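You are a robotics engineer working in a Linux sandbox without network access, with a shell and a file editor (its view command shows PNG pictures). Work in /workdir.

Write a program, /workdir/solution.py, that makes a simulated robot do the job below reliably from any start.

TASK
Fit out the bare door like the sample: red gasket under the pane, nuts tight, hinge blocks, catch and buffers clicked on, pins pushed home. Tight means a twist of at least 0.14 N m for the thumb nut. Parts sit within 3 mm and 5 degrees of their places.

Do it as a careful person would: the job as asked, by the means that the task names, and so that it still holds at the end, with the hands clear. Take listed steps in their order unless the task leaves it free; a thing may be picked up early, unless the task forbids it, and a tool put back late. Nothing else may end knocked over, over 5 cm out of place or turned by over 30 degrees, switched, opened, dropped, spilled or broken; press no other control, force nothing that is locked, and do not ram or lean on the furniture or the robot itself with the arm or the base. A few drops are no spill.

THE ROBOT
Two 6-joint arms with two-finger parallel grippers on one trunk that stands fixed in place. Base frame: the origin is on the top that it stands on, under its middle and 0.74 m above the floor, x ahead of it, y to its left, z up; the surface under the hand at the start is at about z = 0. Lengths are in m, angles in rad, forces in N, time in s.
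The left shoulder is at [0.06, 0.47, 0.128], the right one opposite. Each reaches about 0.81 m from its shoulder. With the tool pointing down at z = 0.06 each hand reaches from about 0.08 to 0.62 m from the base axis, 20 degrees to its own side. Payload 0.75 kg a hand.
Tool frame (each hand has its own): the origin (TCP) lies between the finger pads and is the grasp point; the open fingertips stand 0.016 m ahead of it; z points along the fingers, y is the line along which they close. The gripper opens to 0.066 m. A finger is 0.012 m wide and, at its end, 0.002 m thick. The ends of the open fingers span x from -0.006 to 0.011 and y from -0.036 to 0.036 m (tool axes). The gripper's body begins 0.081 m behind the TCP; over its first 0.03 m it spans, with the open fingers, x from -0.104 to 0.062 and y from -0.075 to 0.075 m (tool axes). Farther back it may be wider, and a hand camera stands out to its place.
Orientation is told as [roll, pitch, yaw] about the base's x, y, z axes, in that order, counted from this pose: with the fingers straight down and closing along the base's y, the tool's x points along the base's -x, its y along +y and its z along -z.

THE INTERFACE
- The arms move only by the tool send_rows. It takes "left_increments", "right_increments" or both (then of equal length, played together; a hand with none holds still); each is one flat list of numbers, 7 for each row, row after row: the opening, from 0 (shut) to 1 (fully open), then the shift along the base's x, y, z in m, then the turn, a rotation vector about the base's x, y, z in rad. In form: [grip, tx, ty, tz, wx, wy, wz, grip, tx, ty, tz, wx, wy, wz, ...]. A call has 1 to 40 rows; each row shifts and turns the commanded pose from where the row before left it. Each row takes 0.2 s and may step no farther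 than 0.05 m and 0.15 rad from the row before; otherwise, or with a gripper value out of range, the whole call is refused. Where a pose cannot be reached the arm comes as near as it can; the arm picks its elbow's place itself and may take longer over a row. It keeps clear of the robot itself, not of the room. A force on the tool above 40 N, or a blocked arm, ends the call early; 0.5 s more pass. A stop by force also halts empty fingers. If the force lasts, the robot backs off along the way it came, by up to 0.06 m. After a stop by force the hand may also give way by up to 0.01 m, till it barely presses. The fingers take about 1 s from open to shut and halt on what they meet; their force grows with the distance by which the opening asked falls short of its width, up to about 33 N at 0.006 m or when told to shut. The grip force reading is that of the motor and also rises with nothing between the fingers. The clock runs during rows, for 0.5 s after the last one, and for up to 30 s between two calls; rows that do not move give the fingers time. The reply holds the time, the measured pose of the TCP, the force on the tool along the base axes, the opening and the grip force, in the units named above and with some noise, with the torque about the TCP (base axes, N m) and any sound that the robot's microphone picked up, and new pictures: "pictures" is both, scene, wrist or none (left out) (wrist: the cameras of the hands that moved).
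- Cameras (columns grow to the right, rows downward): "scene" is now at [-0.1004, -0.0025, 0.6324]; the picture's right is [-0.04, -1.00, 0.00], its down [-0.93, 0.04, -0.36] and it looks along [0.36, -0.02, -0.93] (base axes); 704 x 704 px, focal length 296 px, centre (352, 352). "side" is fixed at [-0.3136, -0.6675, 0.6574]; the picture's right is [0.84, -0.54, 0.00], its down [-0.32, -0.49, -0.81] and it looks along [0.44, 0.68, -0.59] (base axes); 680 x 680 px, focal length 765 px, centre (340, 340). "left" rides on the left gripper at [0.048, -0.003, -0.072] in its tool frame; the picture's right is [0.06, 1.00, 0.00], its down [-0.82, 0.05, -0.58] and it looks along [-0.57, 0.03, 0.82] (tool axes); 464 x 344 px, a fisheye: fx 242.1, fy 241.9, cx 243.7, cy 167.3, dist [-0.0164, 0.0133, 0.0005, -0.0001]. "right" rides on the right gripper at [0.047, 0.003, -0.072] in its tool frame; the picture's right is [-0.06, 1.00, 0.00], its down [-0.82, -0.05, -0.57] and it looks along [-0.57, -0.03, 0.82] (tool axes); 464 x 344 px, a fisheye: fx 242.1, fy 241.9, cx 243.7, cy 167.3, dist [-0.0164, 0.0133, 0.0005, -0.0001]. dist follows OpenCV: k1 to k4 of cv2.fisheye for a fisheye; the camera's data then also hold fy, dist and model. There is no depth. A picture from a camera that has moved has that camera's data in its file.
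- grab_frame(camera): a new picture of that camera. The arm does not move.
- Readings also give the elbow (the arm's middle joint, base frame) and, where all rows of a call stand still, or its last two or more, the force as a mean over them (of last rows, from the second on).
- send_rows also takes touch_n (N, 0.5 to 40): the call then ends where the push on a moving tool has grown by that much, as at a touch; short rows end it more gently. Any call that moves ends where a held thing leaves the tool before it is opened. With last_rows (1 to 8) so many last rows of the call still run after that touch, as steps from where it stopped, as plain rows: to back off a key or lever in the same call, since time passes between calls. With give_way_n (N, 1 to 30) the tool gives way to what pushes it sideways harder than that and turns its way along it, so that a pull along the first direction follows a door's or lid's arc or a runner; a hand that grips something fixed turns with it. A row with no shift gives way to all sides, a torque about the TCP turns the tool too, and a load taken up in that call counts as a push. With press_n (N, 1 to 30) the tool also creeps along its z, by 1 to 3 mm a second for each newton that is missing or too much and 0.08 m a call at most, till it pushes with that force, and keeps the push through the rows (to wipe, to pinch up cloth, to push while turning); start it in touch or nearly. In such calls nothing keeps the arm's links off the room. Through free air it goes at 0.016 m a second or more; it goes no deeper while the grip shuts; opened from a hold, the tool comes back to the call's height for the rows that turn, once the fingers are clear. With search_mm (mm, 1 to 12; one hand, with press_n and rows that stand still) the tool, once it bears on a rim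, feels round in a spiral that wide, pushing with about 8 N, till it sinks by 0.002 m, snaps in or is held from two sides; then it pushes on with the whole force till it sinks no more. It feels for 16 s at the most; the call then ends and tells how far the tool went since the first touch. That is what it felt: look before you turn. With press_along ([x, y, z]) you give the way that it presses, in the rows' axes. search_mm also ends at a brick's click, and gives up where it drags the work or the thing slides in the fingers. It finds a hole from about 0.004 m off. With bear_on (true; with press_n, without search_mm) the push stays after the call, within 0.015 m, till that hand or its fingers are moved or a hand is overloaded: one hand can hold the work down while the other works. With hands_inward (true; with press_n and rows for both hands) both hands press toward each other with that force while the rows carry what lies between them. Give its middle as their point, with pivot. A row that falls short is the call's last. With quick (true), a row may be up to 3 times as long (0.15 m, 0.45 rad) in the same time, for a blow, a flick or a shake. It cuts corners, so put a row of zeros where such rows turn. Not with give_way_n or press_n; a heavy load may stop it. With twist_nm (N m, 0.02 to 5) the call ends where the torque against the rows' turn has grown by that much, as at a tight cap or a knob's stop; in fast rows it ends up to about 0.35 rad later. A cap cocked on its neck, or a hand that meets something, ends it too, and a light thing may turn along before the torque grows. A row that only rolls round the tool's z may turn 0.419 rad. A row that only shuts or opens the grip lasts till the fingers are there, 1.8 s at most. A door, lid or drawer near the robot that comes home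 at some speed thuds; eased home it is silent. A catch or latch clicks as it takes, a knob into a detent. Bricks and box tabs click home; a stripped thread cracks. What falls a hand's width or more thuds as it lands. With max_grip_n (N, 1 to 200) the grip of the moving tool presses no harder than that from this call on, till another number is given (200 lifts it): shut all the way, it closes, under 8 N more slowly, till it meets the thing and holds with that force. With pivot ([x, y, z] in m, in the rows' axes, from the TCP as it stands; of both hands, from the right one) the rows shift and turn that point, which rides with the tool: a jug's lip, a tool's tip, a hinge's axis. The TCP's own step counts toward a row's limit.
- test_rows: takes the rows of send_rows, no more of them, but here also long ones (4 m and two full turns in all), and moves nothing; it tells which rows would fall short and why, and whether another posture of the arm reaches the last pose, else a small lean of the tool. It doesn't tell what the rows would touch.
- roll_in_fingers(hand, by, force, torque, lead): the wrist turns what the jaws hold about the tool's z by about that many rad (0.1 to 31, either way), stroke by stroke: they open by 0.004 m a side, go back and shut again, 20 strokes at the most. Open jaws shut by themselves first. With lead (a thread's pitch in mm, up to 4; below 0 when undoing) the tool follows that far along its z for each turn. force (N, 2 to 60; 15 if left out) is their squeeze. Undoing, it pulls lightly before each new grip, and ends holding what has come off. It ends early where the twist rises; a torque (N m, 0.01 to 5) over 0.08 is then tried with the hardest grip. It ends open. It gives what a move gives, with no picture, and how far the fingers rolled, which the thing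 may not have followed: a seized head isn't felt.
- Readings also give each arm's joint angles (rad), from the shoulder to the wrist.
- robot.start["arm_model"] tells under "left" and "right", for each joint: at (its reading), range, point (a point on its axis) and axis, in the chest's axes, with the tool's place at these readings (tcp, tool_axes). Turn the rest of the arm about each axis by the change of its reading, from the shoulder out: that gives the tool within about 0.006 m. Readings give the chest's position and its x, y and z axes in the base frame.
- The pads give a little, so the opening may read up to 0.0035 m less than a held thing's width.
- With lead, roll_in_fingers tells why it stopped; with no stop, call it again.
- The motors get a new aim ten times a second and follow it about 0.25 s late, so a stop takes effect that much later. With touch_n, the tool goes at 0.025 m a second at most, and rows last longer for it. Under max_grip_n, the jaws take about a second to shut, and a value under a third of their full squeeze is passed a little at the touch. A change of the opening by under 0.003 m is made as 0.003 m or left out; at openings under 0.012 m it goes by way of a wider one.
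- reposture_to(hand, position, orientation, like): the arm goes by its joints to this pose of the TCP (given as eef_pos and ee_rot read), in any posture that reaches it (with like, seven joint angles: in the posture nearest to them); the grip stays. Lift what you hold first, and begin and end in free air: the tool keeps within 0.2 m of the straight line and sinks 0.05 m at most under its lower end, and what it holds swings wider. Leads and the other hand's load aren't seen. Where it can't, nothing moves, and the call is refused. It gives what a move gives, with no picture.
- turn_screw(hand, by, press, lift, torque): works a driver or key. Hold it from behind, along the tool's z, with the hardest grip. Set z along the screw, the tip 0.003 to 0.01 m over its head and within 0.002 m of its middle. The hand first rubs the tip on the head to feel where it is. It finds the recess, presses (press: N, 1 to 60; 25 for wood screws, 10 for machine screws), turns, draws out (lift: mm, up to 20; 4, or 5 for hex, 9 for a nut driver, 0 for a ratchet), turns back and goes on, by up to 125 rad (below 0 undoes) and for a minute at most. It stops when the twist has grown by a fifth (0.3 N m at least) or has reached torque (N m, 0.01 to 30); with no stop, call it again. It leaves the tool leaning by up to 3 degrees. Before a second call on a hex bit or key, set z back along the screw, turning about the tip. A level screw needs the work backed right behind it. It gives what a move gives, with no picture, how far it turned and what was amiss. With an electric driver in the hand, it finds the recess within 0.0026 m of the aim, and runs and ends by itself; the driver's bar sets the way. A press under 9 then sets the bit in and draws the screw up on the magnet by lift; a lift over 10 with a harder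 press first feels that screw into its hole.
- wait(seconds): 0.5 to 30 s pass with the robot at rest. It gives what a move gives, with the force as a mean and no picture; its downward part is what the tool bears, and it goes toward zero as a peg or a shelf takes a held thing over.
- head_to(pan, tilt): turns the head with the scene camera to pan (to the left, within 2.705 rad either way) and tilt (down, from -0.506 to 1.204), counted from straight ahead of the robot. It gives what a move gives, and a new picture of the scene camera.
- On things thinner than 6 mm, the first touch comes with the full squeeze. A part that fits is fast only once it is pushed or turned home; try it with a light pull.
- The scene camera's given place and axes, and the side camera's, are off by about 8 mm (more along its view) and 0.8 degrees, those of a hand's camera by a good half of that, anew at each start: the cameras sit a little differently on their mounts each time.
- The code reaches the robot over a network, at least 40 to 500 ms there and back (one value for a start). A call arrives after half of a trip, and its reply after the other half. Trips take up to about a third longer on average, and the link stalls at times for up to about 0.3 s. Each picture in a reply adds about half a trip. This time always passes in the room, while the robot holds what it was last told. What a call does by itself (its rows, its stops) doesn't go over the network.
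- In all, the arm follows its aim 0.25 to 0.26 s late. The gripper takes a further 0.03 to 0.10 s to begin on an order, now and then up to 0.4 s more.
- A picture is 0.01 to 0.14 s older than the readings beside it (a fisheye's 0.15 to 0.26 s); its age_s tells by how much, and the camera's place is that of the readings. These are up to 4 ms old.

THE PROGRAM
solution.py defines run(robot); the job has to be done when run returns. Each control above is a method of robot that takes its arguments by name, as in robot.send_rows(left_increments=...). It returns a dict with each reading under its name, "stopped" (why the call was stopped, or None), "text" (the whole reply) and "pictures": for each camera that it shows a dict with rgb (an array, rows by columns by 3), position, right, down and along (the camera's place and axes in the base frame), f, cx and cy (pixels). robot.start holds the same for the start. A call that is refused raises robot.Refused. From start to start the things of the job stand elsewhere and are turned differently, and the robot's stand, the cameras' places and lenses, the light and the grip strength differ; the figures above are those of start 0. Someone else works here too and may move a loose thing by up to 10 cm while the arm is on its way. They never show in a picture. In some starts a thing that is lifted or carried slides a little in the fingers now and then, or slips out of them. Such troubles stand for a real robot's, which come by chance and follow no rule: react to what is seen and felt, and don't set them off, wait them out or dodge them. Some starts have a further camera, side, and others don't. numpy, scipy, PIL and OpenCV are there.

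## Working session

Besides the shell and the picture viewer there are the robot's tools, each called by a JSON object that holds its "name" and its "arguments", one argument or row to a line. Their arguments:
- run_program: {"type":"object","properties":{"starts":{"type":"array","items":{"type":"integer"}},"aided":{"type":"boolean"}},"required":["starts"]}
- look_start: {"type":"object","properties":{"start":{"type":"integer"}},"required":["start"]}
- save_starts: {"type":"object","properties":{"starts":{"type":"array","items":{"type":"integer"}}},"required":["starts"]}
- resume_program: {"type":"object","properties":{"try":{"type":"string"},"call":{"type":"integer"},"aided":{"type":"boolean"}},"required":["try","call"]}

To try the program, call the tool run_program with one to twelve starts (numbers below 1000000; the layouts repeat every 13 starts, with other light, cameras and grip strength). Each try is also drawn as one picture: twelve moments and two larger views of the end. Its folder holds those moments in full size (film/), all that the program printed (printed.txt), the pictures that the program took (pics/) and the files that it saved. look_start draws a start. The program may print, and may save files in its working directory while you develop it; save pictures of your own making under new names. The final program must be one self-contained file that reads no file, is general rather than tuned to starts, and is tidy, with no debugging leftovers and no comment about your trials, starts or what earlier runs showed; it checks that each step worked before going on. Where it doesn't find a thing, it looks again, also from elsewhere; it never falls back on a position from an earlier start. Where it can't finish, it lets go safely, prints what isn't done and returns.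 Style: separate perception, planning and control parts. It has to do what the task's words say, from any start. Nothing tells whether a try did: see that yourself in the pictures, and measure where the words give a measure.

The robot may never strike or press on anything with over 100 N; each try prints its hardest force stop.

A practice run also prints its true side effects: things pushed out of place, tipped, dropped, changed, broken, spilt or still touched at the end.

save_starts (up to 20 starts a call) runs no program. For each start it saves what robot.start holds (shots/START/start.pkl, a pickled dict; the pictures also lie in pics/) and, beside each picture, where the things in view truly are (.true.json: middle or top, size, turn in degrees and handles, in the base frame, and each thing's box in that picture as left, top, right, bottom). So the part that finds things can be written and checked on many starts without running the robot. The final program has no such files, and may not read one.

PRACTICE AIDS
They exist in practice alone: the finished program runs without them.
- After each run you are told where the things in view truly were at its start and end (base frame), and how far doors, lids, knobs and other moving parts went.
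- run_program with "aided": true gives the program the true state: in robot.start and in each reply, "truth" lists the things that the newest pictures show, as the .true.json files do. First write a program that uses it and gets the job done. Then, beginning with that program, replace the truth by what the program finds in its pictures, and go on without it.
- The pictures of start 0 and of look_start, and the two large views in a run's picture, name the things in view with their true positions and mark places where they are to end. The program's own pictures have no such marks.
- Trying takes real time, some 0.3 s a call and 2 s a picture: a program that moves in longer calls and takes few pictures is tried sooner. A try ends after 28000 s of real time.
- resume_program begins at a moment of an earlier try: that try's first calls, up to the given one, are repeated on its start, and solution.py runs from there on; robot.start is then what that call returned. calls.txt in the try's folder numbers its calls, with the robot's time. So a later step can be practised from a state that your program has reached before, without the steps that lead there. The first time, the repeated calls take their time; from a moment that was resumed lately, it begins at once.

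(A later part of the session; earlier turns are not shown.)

```bash
cd /workdir && cat src/40_plan.py src/50_control.py
```

```text
# ======================================================================================================
# Planning
# ======================================================================================================

@dataclass(frozen=True, eq=False)
class Seat:
    """Where a part belongs, in the door's frame."""
    kind: Kind
    place: tuple
    entry: float = 0.0          # how far short of its place the part first meets its guides
    yaws: tuple = (0, np.pi)    # the turns at which it may be brought in, the better ones first

    def pose(self, yaw=None):
        return flat(*self.place, self.yaws[0] if yaw is None else yaw)

    def __str__(self):
        return f"{self.kind.name} at ({1e3 * self.place[0]:.0f}, {1e3 * self.place[1]:.0f}) mm on the door"


ACROSS = (np.pi / 2, -np.pi / 2)
SLANTED = (np.pi / 4, -np.pi / 4, 3 * np.pi / 4, -3 * np.pi / 4)
ANY = tuple(np.radians(np.arange(0, 360, 30)))

SEATS = (Seat(GASKET, (0, 0, 0.002), 0.008), Seat(PANE, (0, 0, 0.006), 0.005),
         *(Seat(BAR, (0, v, 0.012), 0.020) for v in (0.031, -0.031)),
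         *(Seat(NUT, (u, v, 0.020), 0.012, ANY) for u in (0.036, -0.036) for v in (0.031, -0.031)),
         *(Seat(BLOCK, (u, 0.052, 0.002), 0.007) for u in (-0.098, 0.098)),
         Seat(CATCH, (0, -0.057, 0.002), 0.007),
         *(Seat(BUFFER, (u, v, 0.002), 0.009, yaws + SLANTED)
           for u in (0.104, -0.104) for v, yaws in ((0, (0, np.pi)), (-0.052, ACROSS))),
         *(Seat(PIN, (u, 0.052, 0.020), PIN_TIP - PIN_HEAD / 2, (yaw,)) for u, yaw in ((-0.08, np.pi), (0.08, 0))))

REACH = 0.565               # from the shoulder to the wrist, seen from above
WRIST = 0.2                 # from the wrist to the TCP
CARRY_Z = 0.085             # the TCP's height on its way
FINGERTIPS = np.array([0.003, 0, TIP])

# Points on the widest parts of the hand, in the tool frame: its rail, its bracket and its camera.
HULL = 1e-3 * np.array([[x, y, -81] for x in (-30, 16, 62) for y in (-75, -38, 0, 38, 75)]
                       + [[x, y, z] for x, z in ((-104, -81), (-67, -81), (75, -60)) for y in (-20, 20)])
OPEN_TIPS = FINGERTIPS + [[0, -0.036, 0], [0, 0.036, 0]]


@dataclass(frozen=True)
class Grasp:
    """A way to hold a part: turned about the upright, and leaning about the line along which the fingers close."""
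    kind: Kind
    turn: float = 0.0
    lean: float = 0.0
    skew: float = 0.0   # a further turn of the hand, which the part follows as the fingers shut

    @property
    def crosswise(self):
        """Whether the fingers hold other sides than those that stay free on the door."""
        return not self.kind.round and abs(np.sin(self.turn)) > 0.5

    @property
    def width(self):
        if self.kind is PIN:
            return 0.006
        return self.kind.size[0 if (self.kind is CATCH) != self.crosswise else 1]

    @property
    def opening(self):
        return min(self.width + 0.014 + 0.016 * abs(self.skew), FULL_OPENING)

    @property
    def final(self):
        """Whether the part can go to its seat in this grasp."""
        return not self.crosswise and (not self.lean or self.kind in (GASKET, PANE, BAR))

    @property
    def tool(self):
        """The tool's pose in the part's frame. A pin is held by its shaft, its tip under the camera."""
        along, yaw = {PIN: (0.015, np.pi), CATCH: (0, np.pi / 2)}.get(self.kind, (0, 0))
        pads = flat(along, 0, self.kind.tips + 0.005 * abs(self.lean), yaw + self.turn + self.skew)
        return pads @ frame(turn=(0, self.lean, 0)) @ FINGERS_DOWN @ frame(-FINGERTIPS * [self.kind is not NUT, 1, 1])


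def grasps_of(kind):
    turns = ANY if kind.round else (0,) if kind is PIN else (0, np.pi) + ACROSS * (kind in (BLOCK, CATCH))
    grasps = [Grasp(kind, turn, lean) for turn in turns for lean in (0, 0.3, -0.3, 0.55, -0.55)]
    narrow = [grasp for grasp in grasps if kind is CATCH and grasp.crosswise and grasp.lean]
    return grasps + [replace(grasp, skew=skew) for grasp in narrow for skew in (0.4, -0.4)]


def hover(pose, height=CARRY_Z):
    """The pose drawn back along the fingers to a height."""
    return pose @ frame((0, 0, (height - pose[2, 3]) / pose[2, 2]))


def reaches(arm, pose):
    """Whether the pose lies within the arm's length and the turn of its wrist."""
    return (length(apply(pose, (0, 0, -WRIST))[:2] - arm.chain.shoulder[:2]) < REACH
            and abs(arm.joints_for(pose)[5]) < 2.85)


def stand_clearance(stand, pose):
    """How far the hand keeps from the sloping stand and the sample on it."""
    front, right, left = stand
    x, y, z = apply(pose, np.vstack([HULL, OPEN_TIPS])).T
    return np.max([(z - 0.075 - 1.19 * (x - front)) / 1.55, front - 0.02 - x, right - y, y - left], axis=0).min()


def awkwardness(arm, stand, pose):
    """The cost of a pose: near the stand, the mast or the arm's own foot, or with far to turn. Infinite if barred."""
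    room = stand_clearance(stand, pose)
    if room < 0.004 or not reaches(arm, pose):
        return np.inf
    hull = apply(pose, HULL)[:, :2]
    rooms = np.array([room, length(hull).min() - 0.02, length(hull - arm.chain.shoulder[:2]).min() - 0.06])
    return 60 * np.maximum(0.025 - rooms, 0).sum() + 0.15 * abs(arm.joints_for(pose)[5] - arm.joints[5])


def crowding(view, part, grasp):
    """The share of the ground under the open fingers that other things take up in a picture."""
    steps = np.linspace(0, 0.02, 9)
    spots = np.array([(x, sign * (grasp.opening / 2 - 0.003 + step), TIP)
                      for step in steps for x in (-0.007, -0.002, 0.003, 0.008, 0.013) for sign in (-1, 1)])
    spots = apply(part.pose @ grasp.tool, spots) * [1, 1, 0] + UP * (part.pose[2, 3] + 0.003)
    pixels = view.project(spots)
    free = np.maximum(view.sample(view.paint(part.ground), pixels), view.sample(view.paint("mat"), pixels))
    known = view.sample(view.without(part.kind, part.pose).clear, pixels) * view.shows(pixels)
    return np.average((1 - free) * known, weights=np.repeat(np.linspace(3, 0.5, len(steps)), 10))


def plan_route(arm, stand, goal, opening, height=CARRY_Z):
    """Poses that lead over the things on the bench to above the goal; None if the arm cannot get down to it."""
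    here = arm.pose
    lift = [arm.lifted(height)] if here[2, 3] < height - 0.01 else []
    open_spot = np.array([0.2, np.sign(arm.chain.shoulder[1]) * 0.22, 0.14])
    detour = [arm.lifted(0.12), arm.swung(here, open_spot), arm.swung(goal, open_spot), hover(goal, 0.12)]
    margin = [goal] + [frame((x, y, -0.01)) @ goal for x, y in 0.004 * np.array([(1, 1), (-1, 1), (-1, -1), (1, -1)])]
    if length((hover(goal) - hover(here))[:2, 3]) < 0.01 and length(gap(here, goal)[3:]) < 0.1:
        lift = []
    for route in (lift + [hover(goal, height)], detour + [hover(goal, height)]):
        path = arm.path(route, 0.04, 0.3)
        if (min(stand_clearance(stand, arm.chain.pose(joints)) for joints in path[len(path) // 4:]) > 0
                and arm.can_follow(route + margin, opening)):
            return route
    return None


def best_of(arm, stand, options, opening, height=CARRY_Z):
    """The cheapest of (choice, tool pose, extra cost) that the arm gets to, and the route; None if there is none."""
    costs = [awkwardness(arm, stand, pose) + extra for _, pose, extra in options]
    for index in np.argsort(costs)[:40]:
        choice, pose, _ = options[index]
        route = np.isfinite(costs[index]) and plan_route(arm, stand, pose, opening(choice), height)
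        if route:
            return choice, route
    return None


def plan_grasp(arm, stand, part, view=None, height=CARRY_Z):
    def cost(grasp):
        crowd = crowding(view, part, grasp) if view else 0
        return 3 * (not grasp.final) + 4 * abs(grasp.lean) + abs(grasp.skew) + 15 * crowd

    options = [(grasp, part.pose @ grasp.tool, cost(grasp)) for grasp in grasps_of(part.kind)]
    return best_of(arm, stand, options, lambda grasp: grasp.opening, height)


def plan_seating(arm, stand, door, seat, held):
    """The turn at which a part that lies so in the hand is brought to its seat, and the route there."""
    options = [(yaw, door @ seat.pose(yaw) @ inverse(held), 1.5 * (seat.kind is BUFFER and yaw in SLANTED))
               for yaw in seat.yaws]
    if seat.kind is PIN:    # the hand goes as far as the block
        options = [(yaw, door @ seat.pose(yaw) @ flat(-0.014 * bool(seat.entry), 0) @ inverse(held),
                    abs(wrap(yaw, np.pi))) for yaw in seat.yaws]
    return best_of(arm, stand, options, lambda _: Grasp(seat.kind).opening)


def plan_stroke(arm, stand):
    """The least and the greatest roll of the wrist at which the hand, where it is, keeps clear of things."""
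    def free(roll):
        poses = [arm.pose @ flat(0, 0, 0, angle) for angle in np.linspace(0, roll - arm.roll, 12)]
        return min(stand_clearance(stand, pose) for pose in poses) > 0.004 and arm.can_roll(roll - arm.roll)

    return [next((roll for roll in np.linspace(end, arm.roll, 5)[:-1] if free(roll)), arm.roll) for end in (-2.85, 2.85)]


def passing_seat(kind, door, giver, taker):
    """A spot between the glazing bars where one hand can lay a part for another."""
    def stretch(u):
        return max(length(apply(door, (u, 0, 0))[:2] - arm.chain.shoulder[:2]) for arm in (giver, taker))

    middle = min(np.linspace(-1, 1, 9) * {PIN: 0.008, BLOCK: 0.014}.get(kind, 0.03), key=stretch)
    place, yaws = (middle, 0, GROUNDS["green"]), (0, np.pi) if kind is CATCH else ACROSS
    if kind is PIN:     # it can be taken one way round only
        yaws = [yaw for yaw in (0, np.pi, 0.25, -0.25, np.pi + 0.25, np.pi - 0.25)
                if all(reaches(taker, door @ flat(*place, yaw + off) @ Grasp(PIN).tool) for off in (-0.2, 0.2))]
    return Seat(kind, place, 0, tuple(yaws))


def plan_view(arm, stand, place):
    """The route to a pose from which the hand's camera overlooks a place on the bench."""
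    offset = place[:2] - arm.chain.shoulder[:2]
    spot = arm.chain.shoulder[:2] + unit(offset) * np.clip(length(offset), 0.2, 0.5)
    poses = [hand_pose(*unit(spot) * max(length(spot), 0.15), 0.16, yaw) for yaw in ANY]
    options = [(pose, pose, 60 * max(apply(inverse(pose), place)[0], 0)) for pose in poses]     # it sees little behind
    plan = best_of(arm, stand, options, lambda _: FULL_OPENING, 0.16)
    return plan and plan[1]


def plan_pin_view(arm, stand, door, seat):
    """The route to a pose from which a pin's tip is seen to stand out beyond the door's rim."""
    options = []
    for yaw in seat.yaws[0] + np.array([np.pi / 2, 0, -np.pi / 2]):
        camera = np.array([np.sign(seat.place[0]) * 0.055, seat.place[1] - 0.02 * np.sin(yaw), 0.075])
        pose = door @ hand_pose(*camera, yaw) @ frame((-0.048, 0, 0))
        options.append((pose, pose, 0))
    return best_of(arm, stand, options, lambda _: FULL_OPENING)


def plan_hold(arm, stand, spot, other):
    """A pose, leaning away from the other hand's pose, at which the shut fingers press on a spot; and the route."""
    away = unit((spot - other[:3, 3]) * [1, 1, 0])
    options = []
    for lean in (0.5, 0.65):
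        for yaw in ANY:
            pose = frame(spot, lean * np.cross(UP, away)) @ hand_pose(0, 0, 0, yaw) @ frame(-FINGERTIPS)
            hull = apply(pose, HULL)
            apart = length(hull[:, None] - apply(other, HULL)).min()
            options.append((pose, pose, 100 * max(0.06 - apart, 0) + 200 * max(0.05 - hull[:, 2].min(), 0) + lean))
    return best_of(arm, stand, options, lambda _: 0, 0.11)


# ======================================================================================================
# Control: the arms
# ======================================================================================================

class Arm:
    """Brings one hand to true poses: it takes up the joints' play and corrects by the readings."""

    PLAY = 1e-3 * np.array([4.2, 11.7, 7.5, 1.5, 1.5, 5.4])
    SAG = 1e-3 * np.array([0, -14, -12, 0, 0, 0])
    FINE = [1, 3, 4, 5]     # the joints that make small moves well; the others move in jerks
    STILL = np.zeros(6)

    def __init__(self, rig, side):
        self.rig, self.side, self.calibration = rig, side, rig.calibration
        self.chain = rig.calibration.chains[side]
        self.joints, self.slack, self.lag, self.opening = None, np.zeros(6), np.zeros(6), FULL_OPENING
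        self.grasp = self.held = None   # how it holds a part, and that part's pose in the tool frame
        self.origin = None              # that part as it lay before
        self.overhang = 0.0             # how much farther the fingertips reach than they seem to
        self.axis = -UP                 # the tool's z as commanded; only turns about it leave the other joints still
        self.mirror = np.sign(self.chain.axes[5] @ self.chain.tool[:3, 2])
        self.read(rig.robot.start)

    def read(self, reply):
        near = np.array(reply[self.side + "_joint angles"])[Chain.MOVING]
        joints = self.chain.solve(read_pose(reply, self.side), near)
        if self.joints is not None and np.abs(joints - self.joints).max() > 0.002:
            self.calibration.travelled(self.side, joints - self.joints)
        self.joints, self.width = joints, reply[self.side + "_grip_width"]
        self.force = np.array(reply[self.side + "_contact_force"])
        self.torque = np.array(reply[self.side + "_ft_torque"])

    @property
    def pose(self):
        return self.calibration.tool(self.side, self.joints)

    @property
    def roll(self):
        """The last joint's angle, counted the way in which a nut is tightened."""
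        return self.mirror * self.joints[5]

    def heading(self, place):
        offset = place - self.chain.shoulder
        return np.arctan2(offset[1], offset[0])

    def swung(self, pose, place):
        """The pose taken to another place without a roll of the wrist."""
        return frame(place, turn_matrix(UP * wrap(self.heading(place) - self.heading(pose[:3, 3]))) @ pose[:3, :3])

    def joints_for(self, goal):
        heading = self.heading(goal[:3, 3])
        near = [self.mirror * heading, 0.2, 1.5, 0, 1.4, self.mirror * wrap(heading - yaw_of(goal @ FINGERS_DOWN))]
        return self.calibration.joints_for(self.side, goal, np.array(near))

    def between(self, first, last, step, turn_step=0.12):
        """Joint readings, without the first, along a straight line that bends only to go round the shoulder."""
        poses = [self.chain.pose(joints) for joints in (first, last)]
        x, y, z = np.transpose([pose[:3, 3] - self.chain.shoulder for pose in poses])
        radii, headings, change = np.hypot(x, y), np.arctan2(y, x), last - first
        turn = abs(change[0] - change[5]) + abs(change[3]) + abs(change[1] + change[2] + change[4])
        count = int(np.ceil(max(length(gap(*poses)[:3]) / step, turn / min(turn_step, 8 * step), 1)))
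        path = []
        for share in np.arange(1, count) / count:
            shares, sweep = np.array([1 - share, share]), np.ptp(headings) / np.pi
            chord = np.sinc(sweep) / np.sum(shares * np.sinc(shares * sweep) / radii)
            radius, heading = np.clip(chord, min(*radii, 0.22), max(radii)), shares @ headings
            place = self.chain.shoulder + [radius * np.cos(heading), radius * np.sin(heading), shares @ z]
            joints = first + share * change
            path.append(self.chain.solve(frame(place, self.chain.pose(joints)[:3, :3]), joints))
        return path + [last]

    def path(self, goals, step, turn_step=0.12):
        path = [self.joints]
        for goal in goals:
            path += self.between(path[-1], self.joints_for(goal), step, turn_step)
        return path[1:]

    def rows_along(self, path):
        """The rows that lead the joints along the path, and the slack that each leaves in them."""
        joints, slack = self.joints, self.slack
        pose, rows, slacks = self.chain.pose(joints + slack + self.SAG), [], []
        for target in path:
            slack = np.clip(slack + self.PLAY * (target - joints) / 4e-4, -self.PLAY, self.PLAY)
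            joints, command = target, self.chain.pose(target + slack + self.SAG)
            twist = gap(pose, command)
            pieces = int(max(length(twist[:3]) / 0.049, length(twist[3:]) / 0.148)) + 1
            rows += [twist / pieces] * pieces
            slacks += [slack] * pieces
            pose = command
        return rows, slacks

    def increments(self, rows, opening):
        share = np.clip(opening / FULL_OPENING, 0, 1)
        return {self.side + "_increments": [float(value) for row in rows for value in (share, *row)]}

    def can_play(self, rows, opening):
        """Whether the arm gets through these rows without meeting its limits or the robot."""
        try:
            return "fall short" not in self.rig.robot.test_rows(**self.increments(rows, opening))["text"]
        except self.rig.robot.Refused:
            return False

    def can_follow(self, goals, opening):
        for step in (0.04, 0.06, 0.1, 0.2):
            path = self.path(goals, step, 8 * step)
            if len(path) <= 40:
                break
        poses = [self.chain.pose(joints) for joints in [self.joints] + path]
        return self.can_play([gap(a, b) for a, b in zip(poses, poses[1:])], opening)

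    def lifted(self, height):
        """The hand's pose at no less than a height: drawn back along its fingers or, for lack of room, straight up."""
        here = self.pose
        if here[2, 3] >= height:
            return here
        poses = [hover(here, height), raised(here, height - here[2, 3])]
        if length(here[:2, 2]) < 0.1:
            return poses[0]
        return next((pose for pose in poses if self.can_follow([pose], self.opening)), here)

    def can_roll(self, angle):
        return self.can_play(self.roll_rows(angle, 0.4), self.opening)

    def send(self, rows, **options):
        reply = self.rig.call("send_rows", **self.increments(rows, self.opening), **options)
        if not reply["stopped"]:
            for row in rows:
                self.axis = turn_matrix(row[3:]) @ self.axis
        elif "twist_nm" not in options:
            self.axis = self.chain.pose(self.joints + self.SAG)[:3, 2]
        return reply

    def follow(self, path, still=0, pictures=None):
        path = np.clip(path, *self.chain.limits)
        rows, slacks = self.rows_along(path)
        rows = rows + [self.STILL] * still
        for first in range(0, len(rows), 40):
            last = first + 40 >= len(rows)
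            reply = self.send(rows[first:first + 40], **({"pictures": pictures} if pictures and last else {}))
            self.slack = slacks[:first + 40][-1]
            if reply["stopped"]:
                raise Trouble(f"the {self.side} hand was stopped: {reply['stopped']}")
        self.lag = path[-1] - self.joints
        if length(gap(self.chain.pose(self.joints), self.chain.pose(path[-1]))[:3]) > 0.03:
            raise Trouble(f"the {self.side} hand falls short")
        return reply

    def move(self, *goals, step=0.035, **options):
        return self.follow(self.path(goals, step), **options)

    def miss(self, goal, point=(0, 0, TIP)):
        """How far a point of the tool is from where the goal has it, and the turn that is missing."""
        return np.r_[apply(goal, point) - apply(self.pose, point), gap(self.pose, goal)[3:]]

    def fine_turns(self, shift, yaw, point):
        """The turns of the fine joints that shift a point of the tool and turn it about the upright; the lean caused."""
        pose, jacobian = self.chain.walk(self.joints)
        rates = np.vstack([jacobian[:3] + np.cross(jacobian[3:].T, pose[:3, :3] @ point).T, jacobian[5]])
        change = np.zeros(6)
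        change[self.FINE] = np.linalg.solve(rates[:, self.FINE], np.r_[shift, yaw])
        return change, jacobian[3:5] @ change

    def aim(self, goal, point, back):
        """Stand off the goal by a small shift, so that the fine joints alone can bring the point there."""
        for _ in range(3):
            off = self.joints_for(goal) + self.fine_turns(back, 0, point)[0]
            self.follow(self.between(self.joints, off, 0.01), still=1)
            miss = self.miss(goal, point)
            lean = miss[3:5] - self.fine_turns(miss[:3], miss[5], point)[1]
            if length(lean) < 0.012 and length(miss[:3] + back) < 0.6 * length(back):
                return

    def steer(self, point, *goals):
        """Bring a point of the tool through nearby goals with the fine joints alone."""
        path = [self.joints]
        for goal in goals:
            miss = self.miss(goal, point)
            joints = self.joints + self.fine_turns(miss[:3], miss[5], point)[0]
            count = int(np.abs(joints - path[-1])[[1, 4]].max() / 0.009) + 1
            path += list(np.linspace(path[-1], joints, count + 1)[1:])
        return self.follow(path[1:], still=1)

    def sink(self, point, goal):
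        """Lower a point of the tool in gentle dips till it is below the goal. False if it is held up on the way."""
        radius = length(self.pose[:2, 3] - self.chain.shoulder[:2])
        dip = np.clip(0.0035 * (radius / 0.35) ** 2, 0.003, 0.007)
        heights, excess = [-self.miss(goal, point)[2]], 0.0
        while heights[-1] > 0:
            self.steer(point, raised(goal, heights[-1] - dip))
            heights.append(-self.miss(goal, point)[2])
            share = (heights[-2] - heights[-1]) / dip
            excess = excess + self.lag * np.eye(6)[1] if share < 0.7 else 0.0
            note('    dip %.1f: %.2f' % (dip * 1e3, share), self.miss(goal, point)[:3] * -1e3, 'F', self.force)  #DEV
            if share < 0.35 and len(heights) > 2:
                break
        self.slack = self.slack + excess
        return heights[-1] <= 0

    def ease_off(self):
        """Take back what the hand presses with after sink."""
        self.follow([self.joints])

    def touch(self, goal):
        """Set the shut fingers down on what lies at the goal."""
        self.aim(goal, FINGERTIPS, 0.005 * UP)
        return not self.sink(FINGERTIPS, raised(goal, -0.005))

    def roll_rows(self, angle, step):
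        count = int(abs(angle) / step) + 1
        return [np.r_[0, 0, 0, self.axis * angle / count]] * count

    def roll_to(self, roll, step=0.41, still=0, **options):
        """Turn the last joint alone."""
        angle = roll - self.roll
        self.slack = np.r_[self.slack[:5], self.mirror * np.sign(angle) * self.PLAY[5]]
        return self.send(self.roll_rows(angle, step) + [self.STILL] * still, **options)

    def find_axis(self, roll):
        """Roll by about half a turn in free air, and learn the commanded axis from how the wrist sways."""
        joints, angle = self.joints, roll - self.roll
        self.roll_to(roll, still=1)
        across = np.linalg.svd(self.axis[None])[2][1:].T
        rates = np.linalg.inv(self.chain.walk(joints)[1])[3:5, 3:]
        sway = rates @ np.cross(self.axis, ((turn_matrix(self.axis * angle) - np.eye(3)) @ across).T).T
        error = across @ np.linalg.solve(sway, (self.joints - joints)[3:5])
        note('  axis error', error * 1e3, 'sway', (self.joints - joints) * 1e3)  #DEV
        self.axis = unit(self.axis + turn_matrix(self.axis * angle) @ error)

    def press(self, force, along=-UP, rows=8, **options):
        """Creep along a direction until the hand pushes with this force."""
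        return self.send([self.STILL] * rows, press_n=force, press_along=[float(x) for x in along], **options)

    def grip(self, opening):
        self.opening = opening
        return self.send([self.STILL])

    def view(self, reply=None):
        """What the hand's camera shows, in a reply or now."""
        reply = reply or self.rig.robot.grab_frame(camera=self.side)
        view = View(reply["pictures"][self.side])
        view.pose = self.calibration.camera(self.side, self.joints)
        view.clear = finger_cover(view, self.calibration.mount(self.side), self.width)
        return view

    def look(self, *goals, **options):
        return self.view(self.move(*goals, still=2, pictures="wrist", **options))

    @property
    def parking(self):
        side = np.sign(self.chain.shoulder[1])
        return hand_pose(0.30, 0.62 * side, 0.2, 0.5 * side)

    def park(self):
        """Lift the hand and take it out of the way of the other hand and of the head's camera."""
        here, side = self.pose, np.sign(self.chain.shoulder[1])
        if length(gap(here, self.parking)[:3]) > 0.05:
            beside = [self.swung(here, np.array([0.2, 0.24 * side, 0.18]))] if here[1, 3] * side < 0.2 else []
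            self.move(self.lifted(0.11), *beside, self.parking, step=0.045)


class Rig:
    """The robot, with all that is known of where its hands and the door are."""

    def __init__(self, robot):
        self.robot = robot
        self.calibration = Calibration(robot.start)
        self.arms = [Arm(self, side) for side in ("right", "left")]
        self.sounds, self.done = [], []

    def other(self, arm):
        return self.arms[1 - self.arms.index(arm)]

    def heard(self, sound):
        return any(sound in str(sounds) for sounds in self.sounds)

    def call(self, control, **arguments):
        try:
            reply = getattr(self.robot, control)(**arguments)
        except self.robot.Refused as refusal:
            raise Trouble(f"a move was refused: {refusal}") from refusal
        for arm in self.arms:
            arm.read(reply)
        if reply.get("heard"):
            self.sounds.append(reply["heard"])
        return reply
```

```bash
cd /workdir && cat src/65_fitter.py
```

```text
# ======================================================================================================
# Control: handling the parts
# ======================================================================================================

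class Lost(Trouble):
    """A part is not where it should be. If it has strayed, `part` tells about where to look for it."""

    def __init__(self, message, part=None):
        super().__init__(message)
        self.part = part


class Handler:
    """Picks parts up, watches them in the hand and sets them down."""

    GASKET_GRIP = 0.033     # the gasket gives way, so it is held by width

    # Offsets, along and across, at which a part is tried on its guides, one after the other.
    TRIALS = [(0, 0)] * 3 + [(radius * np.cos(angle), radius * np.sin(angle))
                             for radius, count in ((0.0011, 6), (0.002, 7))
                             for angle in 2 * np.pi * 0.43 * np.arange(count)]

    def __init__(self, rig, lookout):
        self.rig, self.lookout, self.calibration = rig, lookout, rig.calibration
        self.stand = lookout.bench.stand

    def close_in(self, arm, part):
        """Bring the open hand over a part, following it if it is moved. Gives the part and the grasp."""
        kind = part.kind
        for _ in range(4):
            arm.opening, place = FULL_OPENING, part.pose[:3, 3]
            plan = plan_grasp(arm, self.stand, part, height=0.11)
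            view = arm.look(*plan[1]) if plan else None
            part = view and self.lookout.recognise(arm, view, part)
            if not part:
                view, part = self.lookout.look_for(arm, kind, place)
            if not part:
                raise Lost(f"the {kind.name} is not where it was seen")
            plan = plan_grasp(arm, self.stand, part, view)
            if not plan:
                raise Trouble(f"the {kind.name} is out of the {arm.side} hand's reach")
            grasp, route = plan
            note('  grasp turn %.0f lean %.1f crowd %.2f' % (np.degrees(grasp.turn), grasp.lean, crowding(view, part, grasp)), len(route))  #DEV
            arm.opening = grasp.opening
            above = raised(part.pose @ grasp.tool, max(kind.size[2] - kind.tips + 0.012, 0.025))
            found = self.lookout.locate(arm, arm.look(*route, above), part)
            if found:
                return found, grasp
        raise Lost(f"the {kind.name} cannot be made out")

    def take(self, arm, part):
        self.rig.other(arm).park()
        self.rig.robot.tag = 'take ' + part.kind.name; note('TAKE', arm.side, part.kind.name, part.pose[:3, 3] * 1e3)  #DEV
        part, grasp = self.close_in(arm, part)
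        kind, goal = part.kind, raised(part.pose @ grasp.tool, arm.overhang)
        arm.aim(goal, FINGERTIPS, 0.005 * UP)
        for _ in range(4):
            arm.steer(FINGERTIPS, goal)
            if arm.miss(goal)[2] > -0.001:
                break
        arm.grip(self.GASKET_GRIP if kind is GASKET else 0)
        note('  gripped w %.1f' % (arm.width * 1e3), 'miss', arm.miss(goal) * 1e3, 'F', arm.force)  #DEV
        planned = inverse(replace(grasp, skew=0).tool)
        arm.held = nudged(planned, gap(planned, inverse(arm.pose) @ part.pose) * [1, 0, 1, 0, 1, 0])
        if kind.round:
            arm.held = arm.held @ flat(0, 0, 0, grasp.turn)
        arm.grasp, arm.origin = grasp, replace(part, pose=arm.pose @ arm.held)
        self.lookout.bench.forget(part)
        self.check_hold(arm, arm.look(raised(arm.pose, 0.015), hover(arm.pose), step=0.02), doubt=4)

    def check_hold(self, arm, view, doubt=1):
        """See that the part is still in the hand, and how it lies there."""
        def fit(slide, tilt, reaches):
            along_pads = np.abs(arm.held[:3, :3].T)
            spread = np.r_[along_pads @ [slide, 0.0002 * doubt, slide],
                           along_pads @ [0.005, 0.005 if kind is NUT else tilt, 0.005 * doubt]]
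            return fit_pose(view, shape, arm.pose @ arm.held, spread, reaches)

        kind, lying = arm.grasp.kind, arm.pose @ arm.held
        shape = replace(kind, size=(kind.size[0], arm.width, kind.size[2])) if kind is GASKET else kind
        still, slid = fit(0.00025 * doubt, 0.005 * doubt, (4, 3, 2)), fit(0.004, 0.15, (14, 7, 4, 2))
        note('  held', *('| %s %s' % (' '.join(fs(f).split(' ', 4)[:4]), f.values * 1e3 if f else '') for f in (still, slid)), 'w %.1f' % (arm.width * 1e3))  #DEV
        if arm.width < 0.6 * arm.grasp.width or (kind is GASKET and not (still or slid)):
            arm.grasp = None
            raise Lost(f"the {kind.name} has left the hand", Part(kind, flat(*lying[:2, 3], 0, yaw_of(lying)), "mat"))
        margin = 0.08
        if on_door(self.calibration.door, lying[:3, 3], 0.03):  # shadows there mislead, and it is as pale as the catch
            margin = np.inf if kind is CATCH else 0.3
        if slid and slid.share > 0.8 and (not still or still.surprise > 25 or slid.share > still.share + margin):
            note('  SLID')  #DEV
            arm.held = arm.held @ nudged(np.eye(4), slid.values)
        elif still and still.share > 0.8:
            arm.held = arm.held @ nudged(np.eye(4), still.values)

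    def goal(self, arm, pose):
        """The tool's pose that has the held part at a pose in the door's frame."""
        return self.calibration.door @ pose @ inverse(arm.held)

    def short_of(self, arm, pose):
        """The held part's place in the frame of its seat."""
        return (inverse(self.calibration.door @ pose) @ arm.pose @ arm.held)[:3, 3]

    def present(self, arm, seat, short):
        """Bring the part to a shift short of its seat, looking at the door and at the part. Gives the seat's pose."""
        self.rig.robot.tag = 'place ' + seat.kind.name; note('PLACE', arm.side, seat)  #DEV
        for _ in range(3):
            plan = plan_seating(arm, self.stand, self.calibration.door, seat, arm.held)
            if not plan:
                raise Trouble(f"the {arm.side} hand cannot get there")
            pose = seat.pose(plan[0])
            near = pose @ frame(short)
            if self.glance(arm, *plan[1][:-1], hover(self.goal(arm, near))) and self.glance(arm, self.goal(arm, near)):
                return pose
            self.lookout.find_door(arm)
        raise Trouble("the door cannot be made out")

    def glance(self, arm, *goals):
        view = arm.look(*goals, step=0.03 if len(goals) > 1 else 0.015)
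        seen = self.lookout.see_door(arm, view)
        self.check_hold(arm, view)
        return seen

    def enter(self, arm, seat, pose):
        """Lower the part onto its guides, trying beside the spot until it goes in."""
        depth = min(0.45 * seat.entry, 0.0035)
        for number, trial in enumerate(self.TRIALS):
            if number % 5 == 1:
                self.calibration.doubt(self.calibration.DOOR, 0.001, 0.01)
                self.glance(arm, self.goal(arm, raised(pose, seat.entry + 0.01)))
            if number == 2 and seat.kind is not PANE:
                self.feel_guides(arm, seat, pose)
            foot, rim = arm.held[:3, 3], self.goal(arm, pose @ frame((*trial, seat.entry)))
            if number < 3 or number % 5 == 1:
                arm.aim(rim, foot, 0.003 * UP)
            else:
                arm.steer(foot, raised(rim, 0.003))
            entered = arm.sink(foot, raised(rim, -depth))
            note('  enter', np.array(trial) * 1e3, 'at', self.short_of(arm, pose) * 1e3, 'tilt', arm.miss(rim)[3:] * 1e3, 'F', arm.force)  #DEV
            if entered:
                return
        raise Trouble("it does not go in")

    def feel_guides(self, arm, seat, pose):
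        """Set the part down on top of its guides, well beside the spot, to learn how low it truly hangs."""
        foot = arm.held[:3, 3]
        top = self.goal(arm, frame((0, -0.0045 * np.sign(seat.place[1] + 1e-6), seat.entry)) @ pose)
        arm.move(raised(arm.pose, 0.012), step=0.006)
        arm.aim(top, foot, 0.008 * UP)
        if not arm.sink(foot, raised(top, -0.005)):
            error = self.short_of(arm, pose)[2] + 0.0005 - seat.entry
            note('  FELT error %.1f' % (error * 1e3))  #DEV
            arm.held = arm.held @ frame((0, 0, -error))
        arm.move(raised(arm.pose, 0.006), step=0.006)

    def lower(self, arm, pose):
        """Lower the part until it rests."""
        for _ in range(8):
            height = self.short_of(arm, pose)[2]
            arm.move(self.goal(arm, raised(pose, max(height - 0.007, -0.002))), step=0.003)
            note('  lower', self.short_of(arm, pose) * 1e3, 'F', arm.force)  #DEV
            now = self.short_of(arm, pose)[2]
            if now < 0 or (height - now < 0.001 and (height < 0.004 or arm.force[2] > 8)):
                return

    @staticmethod
    def release(arm, spare=0.008):
        opening, arm.grasp = arm.grasp.width + spare, None
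        arm.grip(opening)

    def look_over(self, arm, seat):
        """Bring the empty hand to above a seat, and look down at the door."""
        here, door = arm.pose, self.calibration.door
        route = [raised(here, 0.02)] * int(here[2, 3] < 0.07) + [arm.lifted(0.09)]
        if length(apply(door, seat.place)[:2] - here[:2, 3]) > 0.06:
            plan = plan_seating(arm, self.stand, door, seat, inverse(Grasp(seat.kind).tool))
            if not plan:
                raise Trouble(f"the {arm.side} hand cannot get there")
            arm.move(*plan[1])
            route = [arm.lifted(0.09)]
        return self.lookout.look_at_door(arm, *route, step=0.012)

    def pass_on(self, arm, taker):
        """Lay the part on the pane for the taker. Gives it as it lies there."""
        kind = arm.grasp.kind
        seat = passing_seat(kind, self.calibration.door, arm, taker)
        self.lower(arm, self.present(arm, seat, (0, 0, 0.026)))
        lying = arm.pose @ arm.held
        self.release(arm, 0.01)
        arm.move(raised(arm.pose, 0.02), hover(arm.pose), step=0.012)
        return Part(kind, flat(*lying[:2, 3], 0, yaw_of(lying)) @ kind.lying_on("green"), "green")

    def put_back(self, arm):
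        """Lay the part down where it was taken from. Gives it as it lies there."""
        goal = arm.origin.pose @ inverse(arm.held)
        route = plan_route(arm, self.stand, goal, arm.opening)
        if route:
            arm.move(*route, raised(goal, 0.015))
            arm.aim(goal, FINGERTIPS, 0.005 * UP)
        else:
            goal = raised(arm.pose, -(arm.pose @ arm.held)[2, 3])
        arm.sink(FINGERTIPS, raised(goal, 0.001))
        self.release(arm)
        arm.move(raised(arm.pose, 0.02), hover(arm.pose), step=0.012)
        return arm.origin


# ======================================================================================================
# Control: fitting the parts
#
# Each way of fitting has two steps: put, which leaves the held part on its seat, and finish, which makes
# it fast and checks it, and may be repeated.
# ======================================================================================================

class Laying(Handler):
    """The gasket, the pane and the glazing bars."""

    def put(self, arm, seat):
        pose = self.present(arm, seat, (0, 0, max(seat.entry + 0.007, STUD_Z + 0.006 - seat.place[2])))
        self.calibration.window_open = False
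        if seat.kind is GASKET:
            self.spring_in(arm, pose)
        else:
            self.enter(arm, seat, pose)
            self.lower(arm, pose)
            self.release(arm)

    def spring_in(self, arm, pose):
        """Let the gasket spring open between its guides. In the window, the opening fingers would catch the door."""
        foot = arm.held[:3, 3]
        goal = self.goal(arm, raised(pose, 0.0035 + np.clip(TIP + arm.overhang - foot[2], 0, 0.0025)))
        arm.aim(raised(goal, 0.004), foot, 0.007 * UP)
        arm.steer(foot, raised(goal, 0.004))
        arm.steer(foot, goal)
        note('  gasket at', self.short_of(arm, pose) * 1e3, 'F', arm.force)  #DEV
        self.release(arm, 0.005)
        wide = arm.opening
        for rise in (0.003, 0.006, 0.009, 0.012):
            if arm.width > wide - 0.01:
                return
            note('  CAUGHT w %.1f' % (arm.width * 1e3), arm.miss(goal) * 1e3)  #DEV
            arm.grip(self.GASKET_GRIP - 0.002)
            arm.move(raised(goal, rise), step=0.003)
            arm.grip(wide)

    def finish(self, arm, seat):
        view = self.look_over(arm, seat)
        for again in (False, True):
            if again:
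                view = self.lookout.look_at_door(arm, self.lookout.over_door(arm, 0, 0.03, 0.1, -0.7))
            pose = self.calibration.door @ seat.pose()
            fit = fit_pose(view, seat.kind, pose, [0.002, 0.002, 0.002, 0.03, 0.03, 0.03], (8, 4, 2))
            note('  SEATED', fs(fit), fit.values * 1e3 if fit else '')  #DEV
            if fit and fit.share > 0.55 and np.all(np.abs(fit.values) < [0.0027, 0.0027, 0.003, 0.08, 0.04, 0.05]):
                return
        pose = pose @ nudged(np.eye(4), fit.values if fit else np.zeros(6))
        raise Lost("it does not lie in its place", Part(seat.kind, pose, "steel", propped=True))


class Clicking(Handler):
    """The hinge blocks, the catch and the buffers."""

    def snaps(self, arm, forces):
        """Press down, harder each time, until a snap is heard."""
        for force in forces:
            if self.rig.heard("snap"):
                break
            arm.press(force)
            note('  press', force, 'z %.1f' % (1e3 * arm.pose[2, 3]), 'F', arm.force)  #DEV
        arm.press(1)
        return self.rig.heard("snap")

    def put(self, arm, seat):
        pose = self.present(arm, seat, (0, 0, 0.018))
        self.rig.sounds.clear()
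        self.enter(arm, seat, pose)
        self.snaps(arm, (15, 21))
        note('  relaxed', self.short_of(arm, pose) * 1e3, 'F', arm.force)  #DEV
        self.release(arm, 0.007)

    def finish(self, arm, seat):
        """If it has not snapped on yet, press it from above with shut fingers."""
        self.look_over(arm, seat)
        if not self.rig.heard("snap"):
            top = apply(self.calibration.door @ seat.pose(), (0, 0, seat.kind.size[2] + arm.overhang))
            goal = hand_pose(*top, yaw_of(arm.pose @ FINGERS_DOWN)) @ frame(-FINGERTIPS)
            arm.opening = 0
            arm.move(raised(goal, 0.015), step=0.012)
            snapped = arm.touch(raised(goal, 0.002)) and self.snaps(arm, (21, 27, 33))
            note('  pressed from above', snapped, arm.miss(goal) * 1e3)  #DEV
            arm.move(raised(arm.pose, 0.015), hover(arm.pose), step=0.015)
            if not snapped:
                raise Lost("it does not snap on", Part(seat.kind, self.calibration.door @ seat.pose(), "steel"))


class Screwing(Handler):
    """The thumb nuts. Twists are counted beyond the drag of the wrist and of the thread."""

    TIGHT, AMPLE = 0.14, 0.2    # N m; weak fingers slip before the twist is ample, and then try several times
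    TURNS = 6                   # about as many lie between the thread's start and the glazing bar
    OPENING = 0.034

    def __init__(self, rig, lookout):
        super().__init__(rig, lookout)
        self.stroke = None      # the least and the greatest roll of the wrist
        self.turned, self.drags, self.twists, self.stiff = 0.0, [0.07], [], False

    def put(self, arm, seat):
        self.present(arm, seat, (0, 0, 0.02))
        self.stroke = first, last = plan_stroke(arm, self.stand)
        note('  stroke %.2f %.2f' % (first, last))  #DEV
        if last - first < 1.5:
            raise Trouble("there is no room to turn it")
        arm.roll_to(min(first + 2.6, last), still=1)
        arm.find_axis(first)
        pose = seat.pose(yaw_of(inverse(self.calibration.door) @ arm.pose @ arm.held))
        self.glance(arm, self.goal(arm, raised(pose, 0.02)))
        self.enter(arm, seat, pose)
        if self.short_of(arm, pose)[2] > 0.0058 and arm.force[2] < 5:
            arm.steer(arm.held[:3, 3], self.goal(arm, raised(pose, 0.004)))
        arm.ease_off()
        arm.grasp, self.turned, self.twists, self.stiff = None, 0.0, [], False

    @property
    def tight(self):
        best = max(self.twists, default=0)
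        return best > self.AMPLE or len(self.twists) >= (3 if best > 1.2 * self.TIGHT else 5)

    def finish(self, arm, seat):
        """Run the nut down its stud, stroke by stroke, and tighten it."""
        def say(text): note('  ', text, (inverse(self.calibration.door @ seat.pose()) @ arm.pose @ frame((0, 0, TIP)))[:3, 3] * 1e3 - [0, 0, arm.overhang * 1e3], 'lean', arm.pose[:2, 2] * 1e3, 'roll %.2f' % arm.roll, 'F', arm.force, 'Tz %.3f' % arm.torque[2], 'w %.1f' % (arm.width * 1e3))  #DEV
        say('rests')  #DEV
        if not self.grips(arm) and self.height(arm, seat) is None:
            raise Lost("it is not on its stud", Part(NUT, self.calibration.door @ seat.pose(), "steel"))
        first, last = self.stroke
        for _ in range(int(2 * np.pi * (self.TURNS + 2) / (last - first)) + 7):
            if self.tight:
                break
            if not self.grips(arm):
                self.grip_anew(arm, seat, first)
                say('regripped')  #DEV
            if not self.stiff:
                self.stiff = bool(arm.roll_to(last, 0.2, twist_nm=0.1)["stopped"])
                say('stopped' if self.stiff else 'turned')  #DEV
                self.drags += [arm.torque[2]] * (not self.stiff)
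            if self.stiff and arm.roll < last - 0.5:
                self.tighten(arm)
            self.turned += arm.roll - first
            self.let_go(arm, seat)
        else:
            raise Trouble("it does not get tight")
        height = self.height(arm, seat)
        note('  SEATED turns %.2f' % (self.turned / 2 / np.pi), 'twists', np.array(self.twists) * 1e3)  #DEV
        if self.turned < 2 * np.pi * (self.TURNS - 0.7) and (height is None or height > 0.0025):
            self.twists = []
            raise Trouble("it jams before it is down")
        if max(self.twists) < self.TIGHT:
            print(f"The {seat} slips in the fingers at {max(self.twists):.2f} N m.")

    @staticmethod
    def grips(arm):
        return arm.opening == 0 and arm.width > 0.6 * NUT.size[0]

    def height(self, arm, seat):
        """Look from above how high the nut stands over the glazing bar. None if it is not on its stud."""
        arm.opening = self.OPENING
        view = self.look_over(arm, seat)
        for again in (False, True):
            if again:
                view = self.lookout.look_at_door(arm, hover(arm.pose @ flat(0.015, 0), 0.11))
            pose = raised(self.calibration.door @ seat.pose(), 0.002)
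            fit = fit_pose(view, NUT, pose, [3e-4, 3e-4, 0.004, 0.005, 0.005, 0], (8, 4, 2))
            note('  nut height', fs(fit), fit.values * 1e3 + [0, 0, 2, 0, 0, 0] if fit else '')  #DEV
            if fit and fit.share > 0.5:
                return 0.002 + fit.values[2]
        return None

    def tips_over_bar(self, arm, seat, height, point):
        """The upright pose that has a point of the tool on the stud's axis, at a height over the glazing bar."""
        place = apply(self.calibration.door, seat.place) + UP * (height + arm.overhang)
        return hand_pose(*place, yaw_of(arm.pose @ FINGERS_DOWN)) @ frame(-point)

    def let_go(self, arm, seat):
        """Open the fingers and lift them well off the glazing bar; first off the nut if they have slipped from it."""
        arm.ease_off()
        if not self.grips(arm):
            arm.move(raised(arm.pose, 0.02), step=0.008)
        arm.grip(self.OPENING)
        rise = arm.miss(self.tips_over_bar(arm, seat, 0.011, TIP * UP))[2]
        if rise > 0.003:
            arm.steer(TIP * UP, raised(arm.pose, rise))

    def grip_anew(self, arm, seat, roll):
        """Roll back, and shut the fingers round the nut again, wherever the door has crept.

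        To spin it, it is taken on the wrist's axis; to tighten it, deep in the middle of the pads."""
        self.calibration.doubt(self.calibration.DOOR, 0.001, 0.01)
        if not self.lookout.see_door(arm, arm.view(arm.roll_to(roll, still=2, pictures="wrist"))):
            self.look_over(arm, seat)
        point, height = (FINGERTIPS, 0.005) if self.stiff else (TIP * UP, 0.0065)
        goal = self.tips_over_bar(arm, seat, height, point)
        miss = arm.miss(goal, point)
        lean = miss[3:5] - arm.fine_turns(miss[:3], miss[5], point)[1]
        if length(lean) > 0.03 or length(miss[:2]) > 0.006 or miss[2] < -0.02:
            arm.move(raised(arm.pose, max(0.018 + miss[2], 0)), step=0.008)
            arm.aim(goal, point, 0.018 * UP)
            arm.steer(point, raised(goal, 0.016))
        for _ in range(4):
            miss = arm.miss(goal, point)
            note('    centre', miss * 1e3)  #DEV
            if length(miss[:2]) < 0.0009 and abs(miss[2]) < 0.0025:
                break
            arm.steer(point, raised(goal, -miss[2] * (abs(miss[2]) < 0.0025)))
        arm.grip(0)
        if not self.grips(arm):
            raise Trouble("the fingers miss it")

    def tighten(self, arm):
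        """Turn on in small steps, until the twist is ample or the fingers have slipped over one of the nut's edges."""
        felt, twist = [], 0.0
        while len(felt) < 17 and twist < self.AMPLE and arm.roll < 2.95 and self.grips(arm):
            arm.roll_to(arm.roll + 0.04, still=1)
            felt.append(arm.torque[2] - np.median(self.drags))
            twist = max(twist, np.sum(felt[-3:]) / 3)
        note('   felt', np.round(np.array(felt) * 1e2).astype(int), 'twist %.3f' % twist, 'drag %.3f' % np.median(self.drags), 'w %.1f' % (arm.width * 1e3))  #DEV
        if twist > 0.09:
            self.twists.append(twist)
        elif self.grips(arm) and not self.twists:
            self.stiff = False


class Pinning(Handler):
    """The hinge pins. The loose door would slide before a firm push, so they are pushed by distance."""

    HELD_TO = 0.019     # a pin is still this far from home when the fingers that hold it come to the block

    def __init__(self, rig, lookout):
        super().__init__(rig, lookout)
        self.shortfall = 0.0    # how far the pin has still to go

    def lack(self, arm, tool, along):
        """Look where the door has got to. Gives how far the hand is short of a pose in its frame; None if unseen."""
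        view = arm.look(arm.pose)
        self.calibration.doubt(self.calibration.DOOR, 0.003, 0.02)
        if not (self.lookout.see_door(arm, view, (16, 8, 4, 3)) or self.lookout.search_door(arm, view)):
            return None
        if arm.grasp:
            self.check_hold(arm, view)
        note('  lack', arm.miss(self.calibration.door @ tool(), FINGERTIPS) @ np.kron(np.eye(2), along[:3, :3]) * 1e3, 'F', arm.force)  #DEV
        return arm.miss(self.calibration.door @ tool(), FINGERTIPS)[:3] @ along[:3, 0]

    def slide(self, arm, seat, tool):
        """Push on toward a pose in the door's frame, step by step, until the door goes along. Gives what is left."""
        def axis():
            return self.calibration.door @ seat.pose()

        left = arm.miss(self.calibration.door @ tool(), FINGERTIPS)[:3] @ axis()[:3, 0]
        for _ in range(10):
            if left < 0.001:
                break
            before = axis()
            arm.move(frame(-max(left - 0.008, 0) * before[:3, 0]) @ self.calibration.door @ tool(), step=0.004)
            now = self.lack(arm, tool, before)
            if now is None:
                break
            left = now
            note('  door went %.1f' % (1e3 * (axis() - before)[:3, 3] @ before[:3, 0]))  #DEV
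            if (axis() - before)[:3, 3] @ before[:3, 0] > 0.003:
                break
        return left

    def put(self, arm, seat):
        """Find the hole with the pin's tip, and push the pin in as far as the fingers let it."""
        pose = self.present(arm, seat, (-seat.entry - 0.006, 0, 0))
        for trial in self.TRIALS[2:]:
            tip, along = apply(arm.held, (PIN_TIP, 0, PIN.size[2] / 2)), (self.calibration.door @ pose)[:3, 0]
            rim = self.goal(arm, pose @ frame((-seat.entry, *trial)))
            arm.aim(rim, tip, -0.004 * along)
            for depth in (-0.002, -0.001, 0.003, 0.004):
                arm.steer(tip, frame(depth * along) @ rim)
                note('  pin at', depth * 1e3, -arm.miss(rim, tip) @ np.kron(np.eye(2), (self.calibration.door @ pose)[:3, :3]) * 1e3, 'F', arm.force)  #DEV
            self.shortfall = self.HELD_TO + self.slide(arm, seat, lambda: pose @ flat(-self.HELD_TO, 0) @ inverse(arm.held))
            note('  pin short', self.short_of(arm, pose) * 1e3)  #DEV
            if self.shortfall < seat.entry - 0.011:
                self.release(arm)
                return
            arm.move(self.goal(arm, pose @ flat(-seat.entry - 0.007, 0)), step=0.004)
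            self.glance(arm, arm.pose)
        raise Trouble("it does not go in")

    def finish(self, arm, seat):
        """Push the pin home from behind its head."""
        def tool(short):
            return seat.pose() @ flat(-0.031 - short, 0, arm.overhang) @ Grasp(PIN).tool

        for _ in range(3):
            self.shortfall = self.measure(arm, seat)
            if self.shortfall < 0.0015:
                return
            behind = self.calibration.door @ tool(self.shortfall + 0.005)
            arm.opening = 0
            arm.move(hover(behind), raised(behind, 0.018), step=0.02)
            self.lack(arm, lambda: tool(0), self.calibration.door @ seat.pose())
            behind = self.calibration.door @ tool(self.shortfall + 0.005)
            arm.aim(behind, FINGERTIPS, 0.005 * UP)
            arm.steer(FINGERTIPS, behind)
            note('  behind', arm.miss(behind) * 1e3, 'F', arm.force)  #DEV
            self.slide(arm, seat, lambda: tool(-0.004))
            back = frame(-0.005 * (self.calibration.door @ seat.pose())[:3, 0]) @ arm.pose
            arm.move(back, raised(back, 0.03), step=0.008)
        if self.measure(arm, seat) > 0.0025:
            raise Trouble("it does not go home")

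    def measure(self, arm, seat):
        """How far the pin has still to go."""
        self.look_over(arm, seat)
        plan = plan_pin_view(arm, self.stand, self.calibration.door, seat)
        if not plan:
            raise Trouble("it cannot be looked at")
        arm.opening = FULL_OPENING
        view = self.lookout.look_at_door(arm, *plan[1], plan[0])
        shortfall = pin_shortfall(view, self.calibration.door @ seat.pose())
        note('  SEATED shortfall %.1f' % (shortfall * 1e3 if shortfall is not None else np.nan))  #DEV
        if shortfall is None:
            raise Lost("it is not in its block", Part(PIN, self.calibration.door @ seat.pose(), "steel"))
        return shortfall
```

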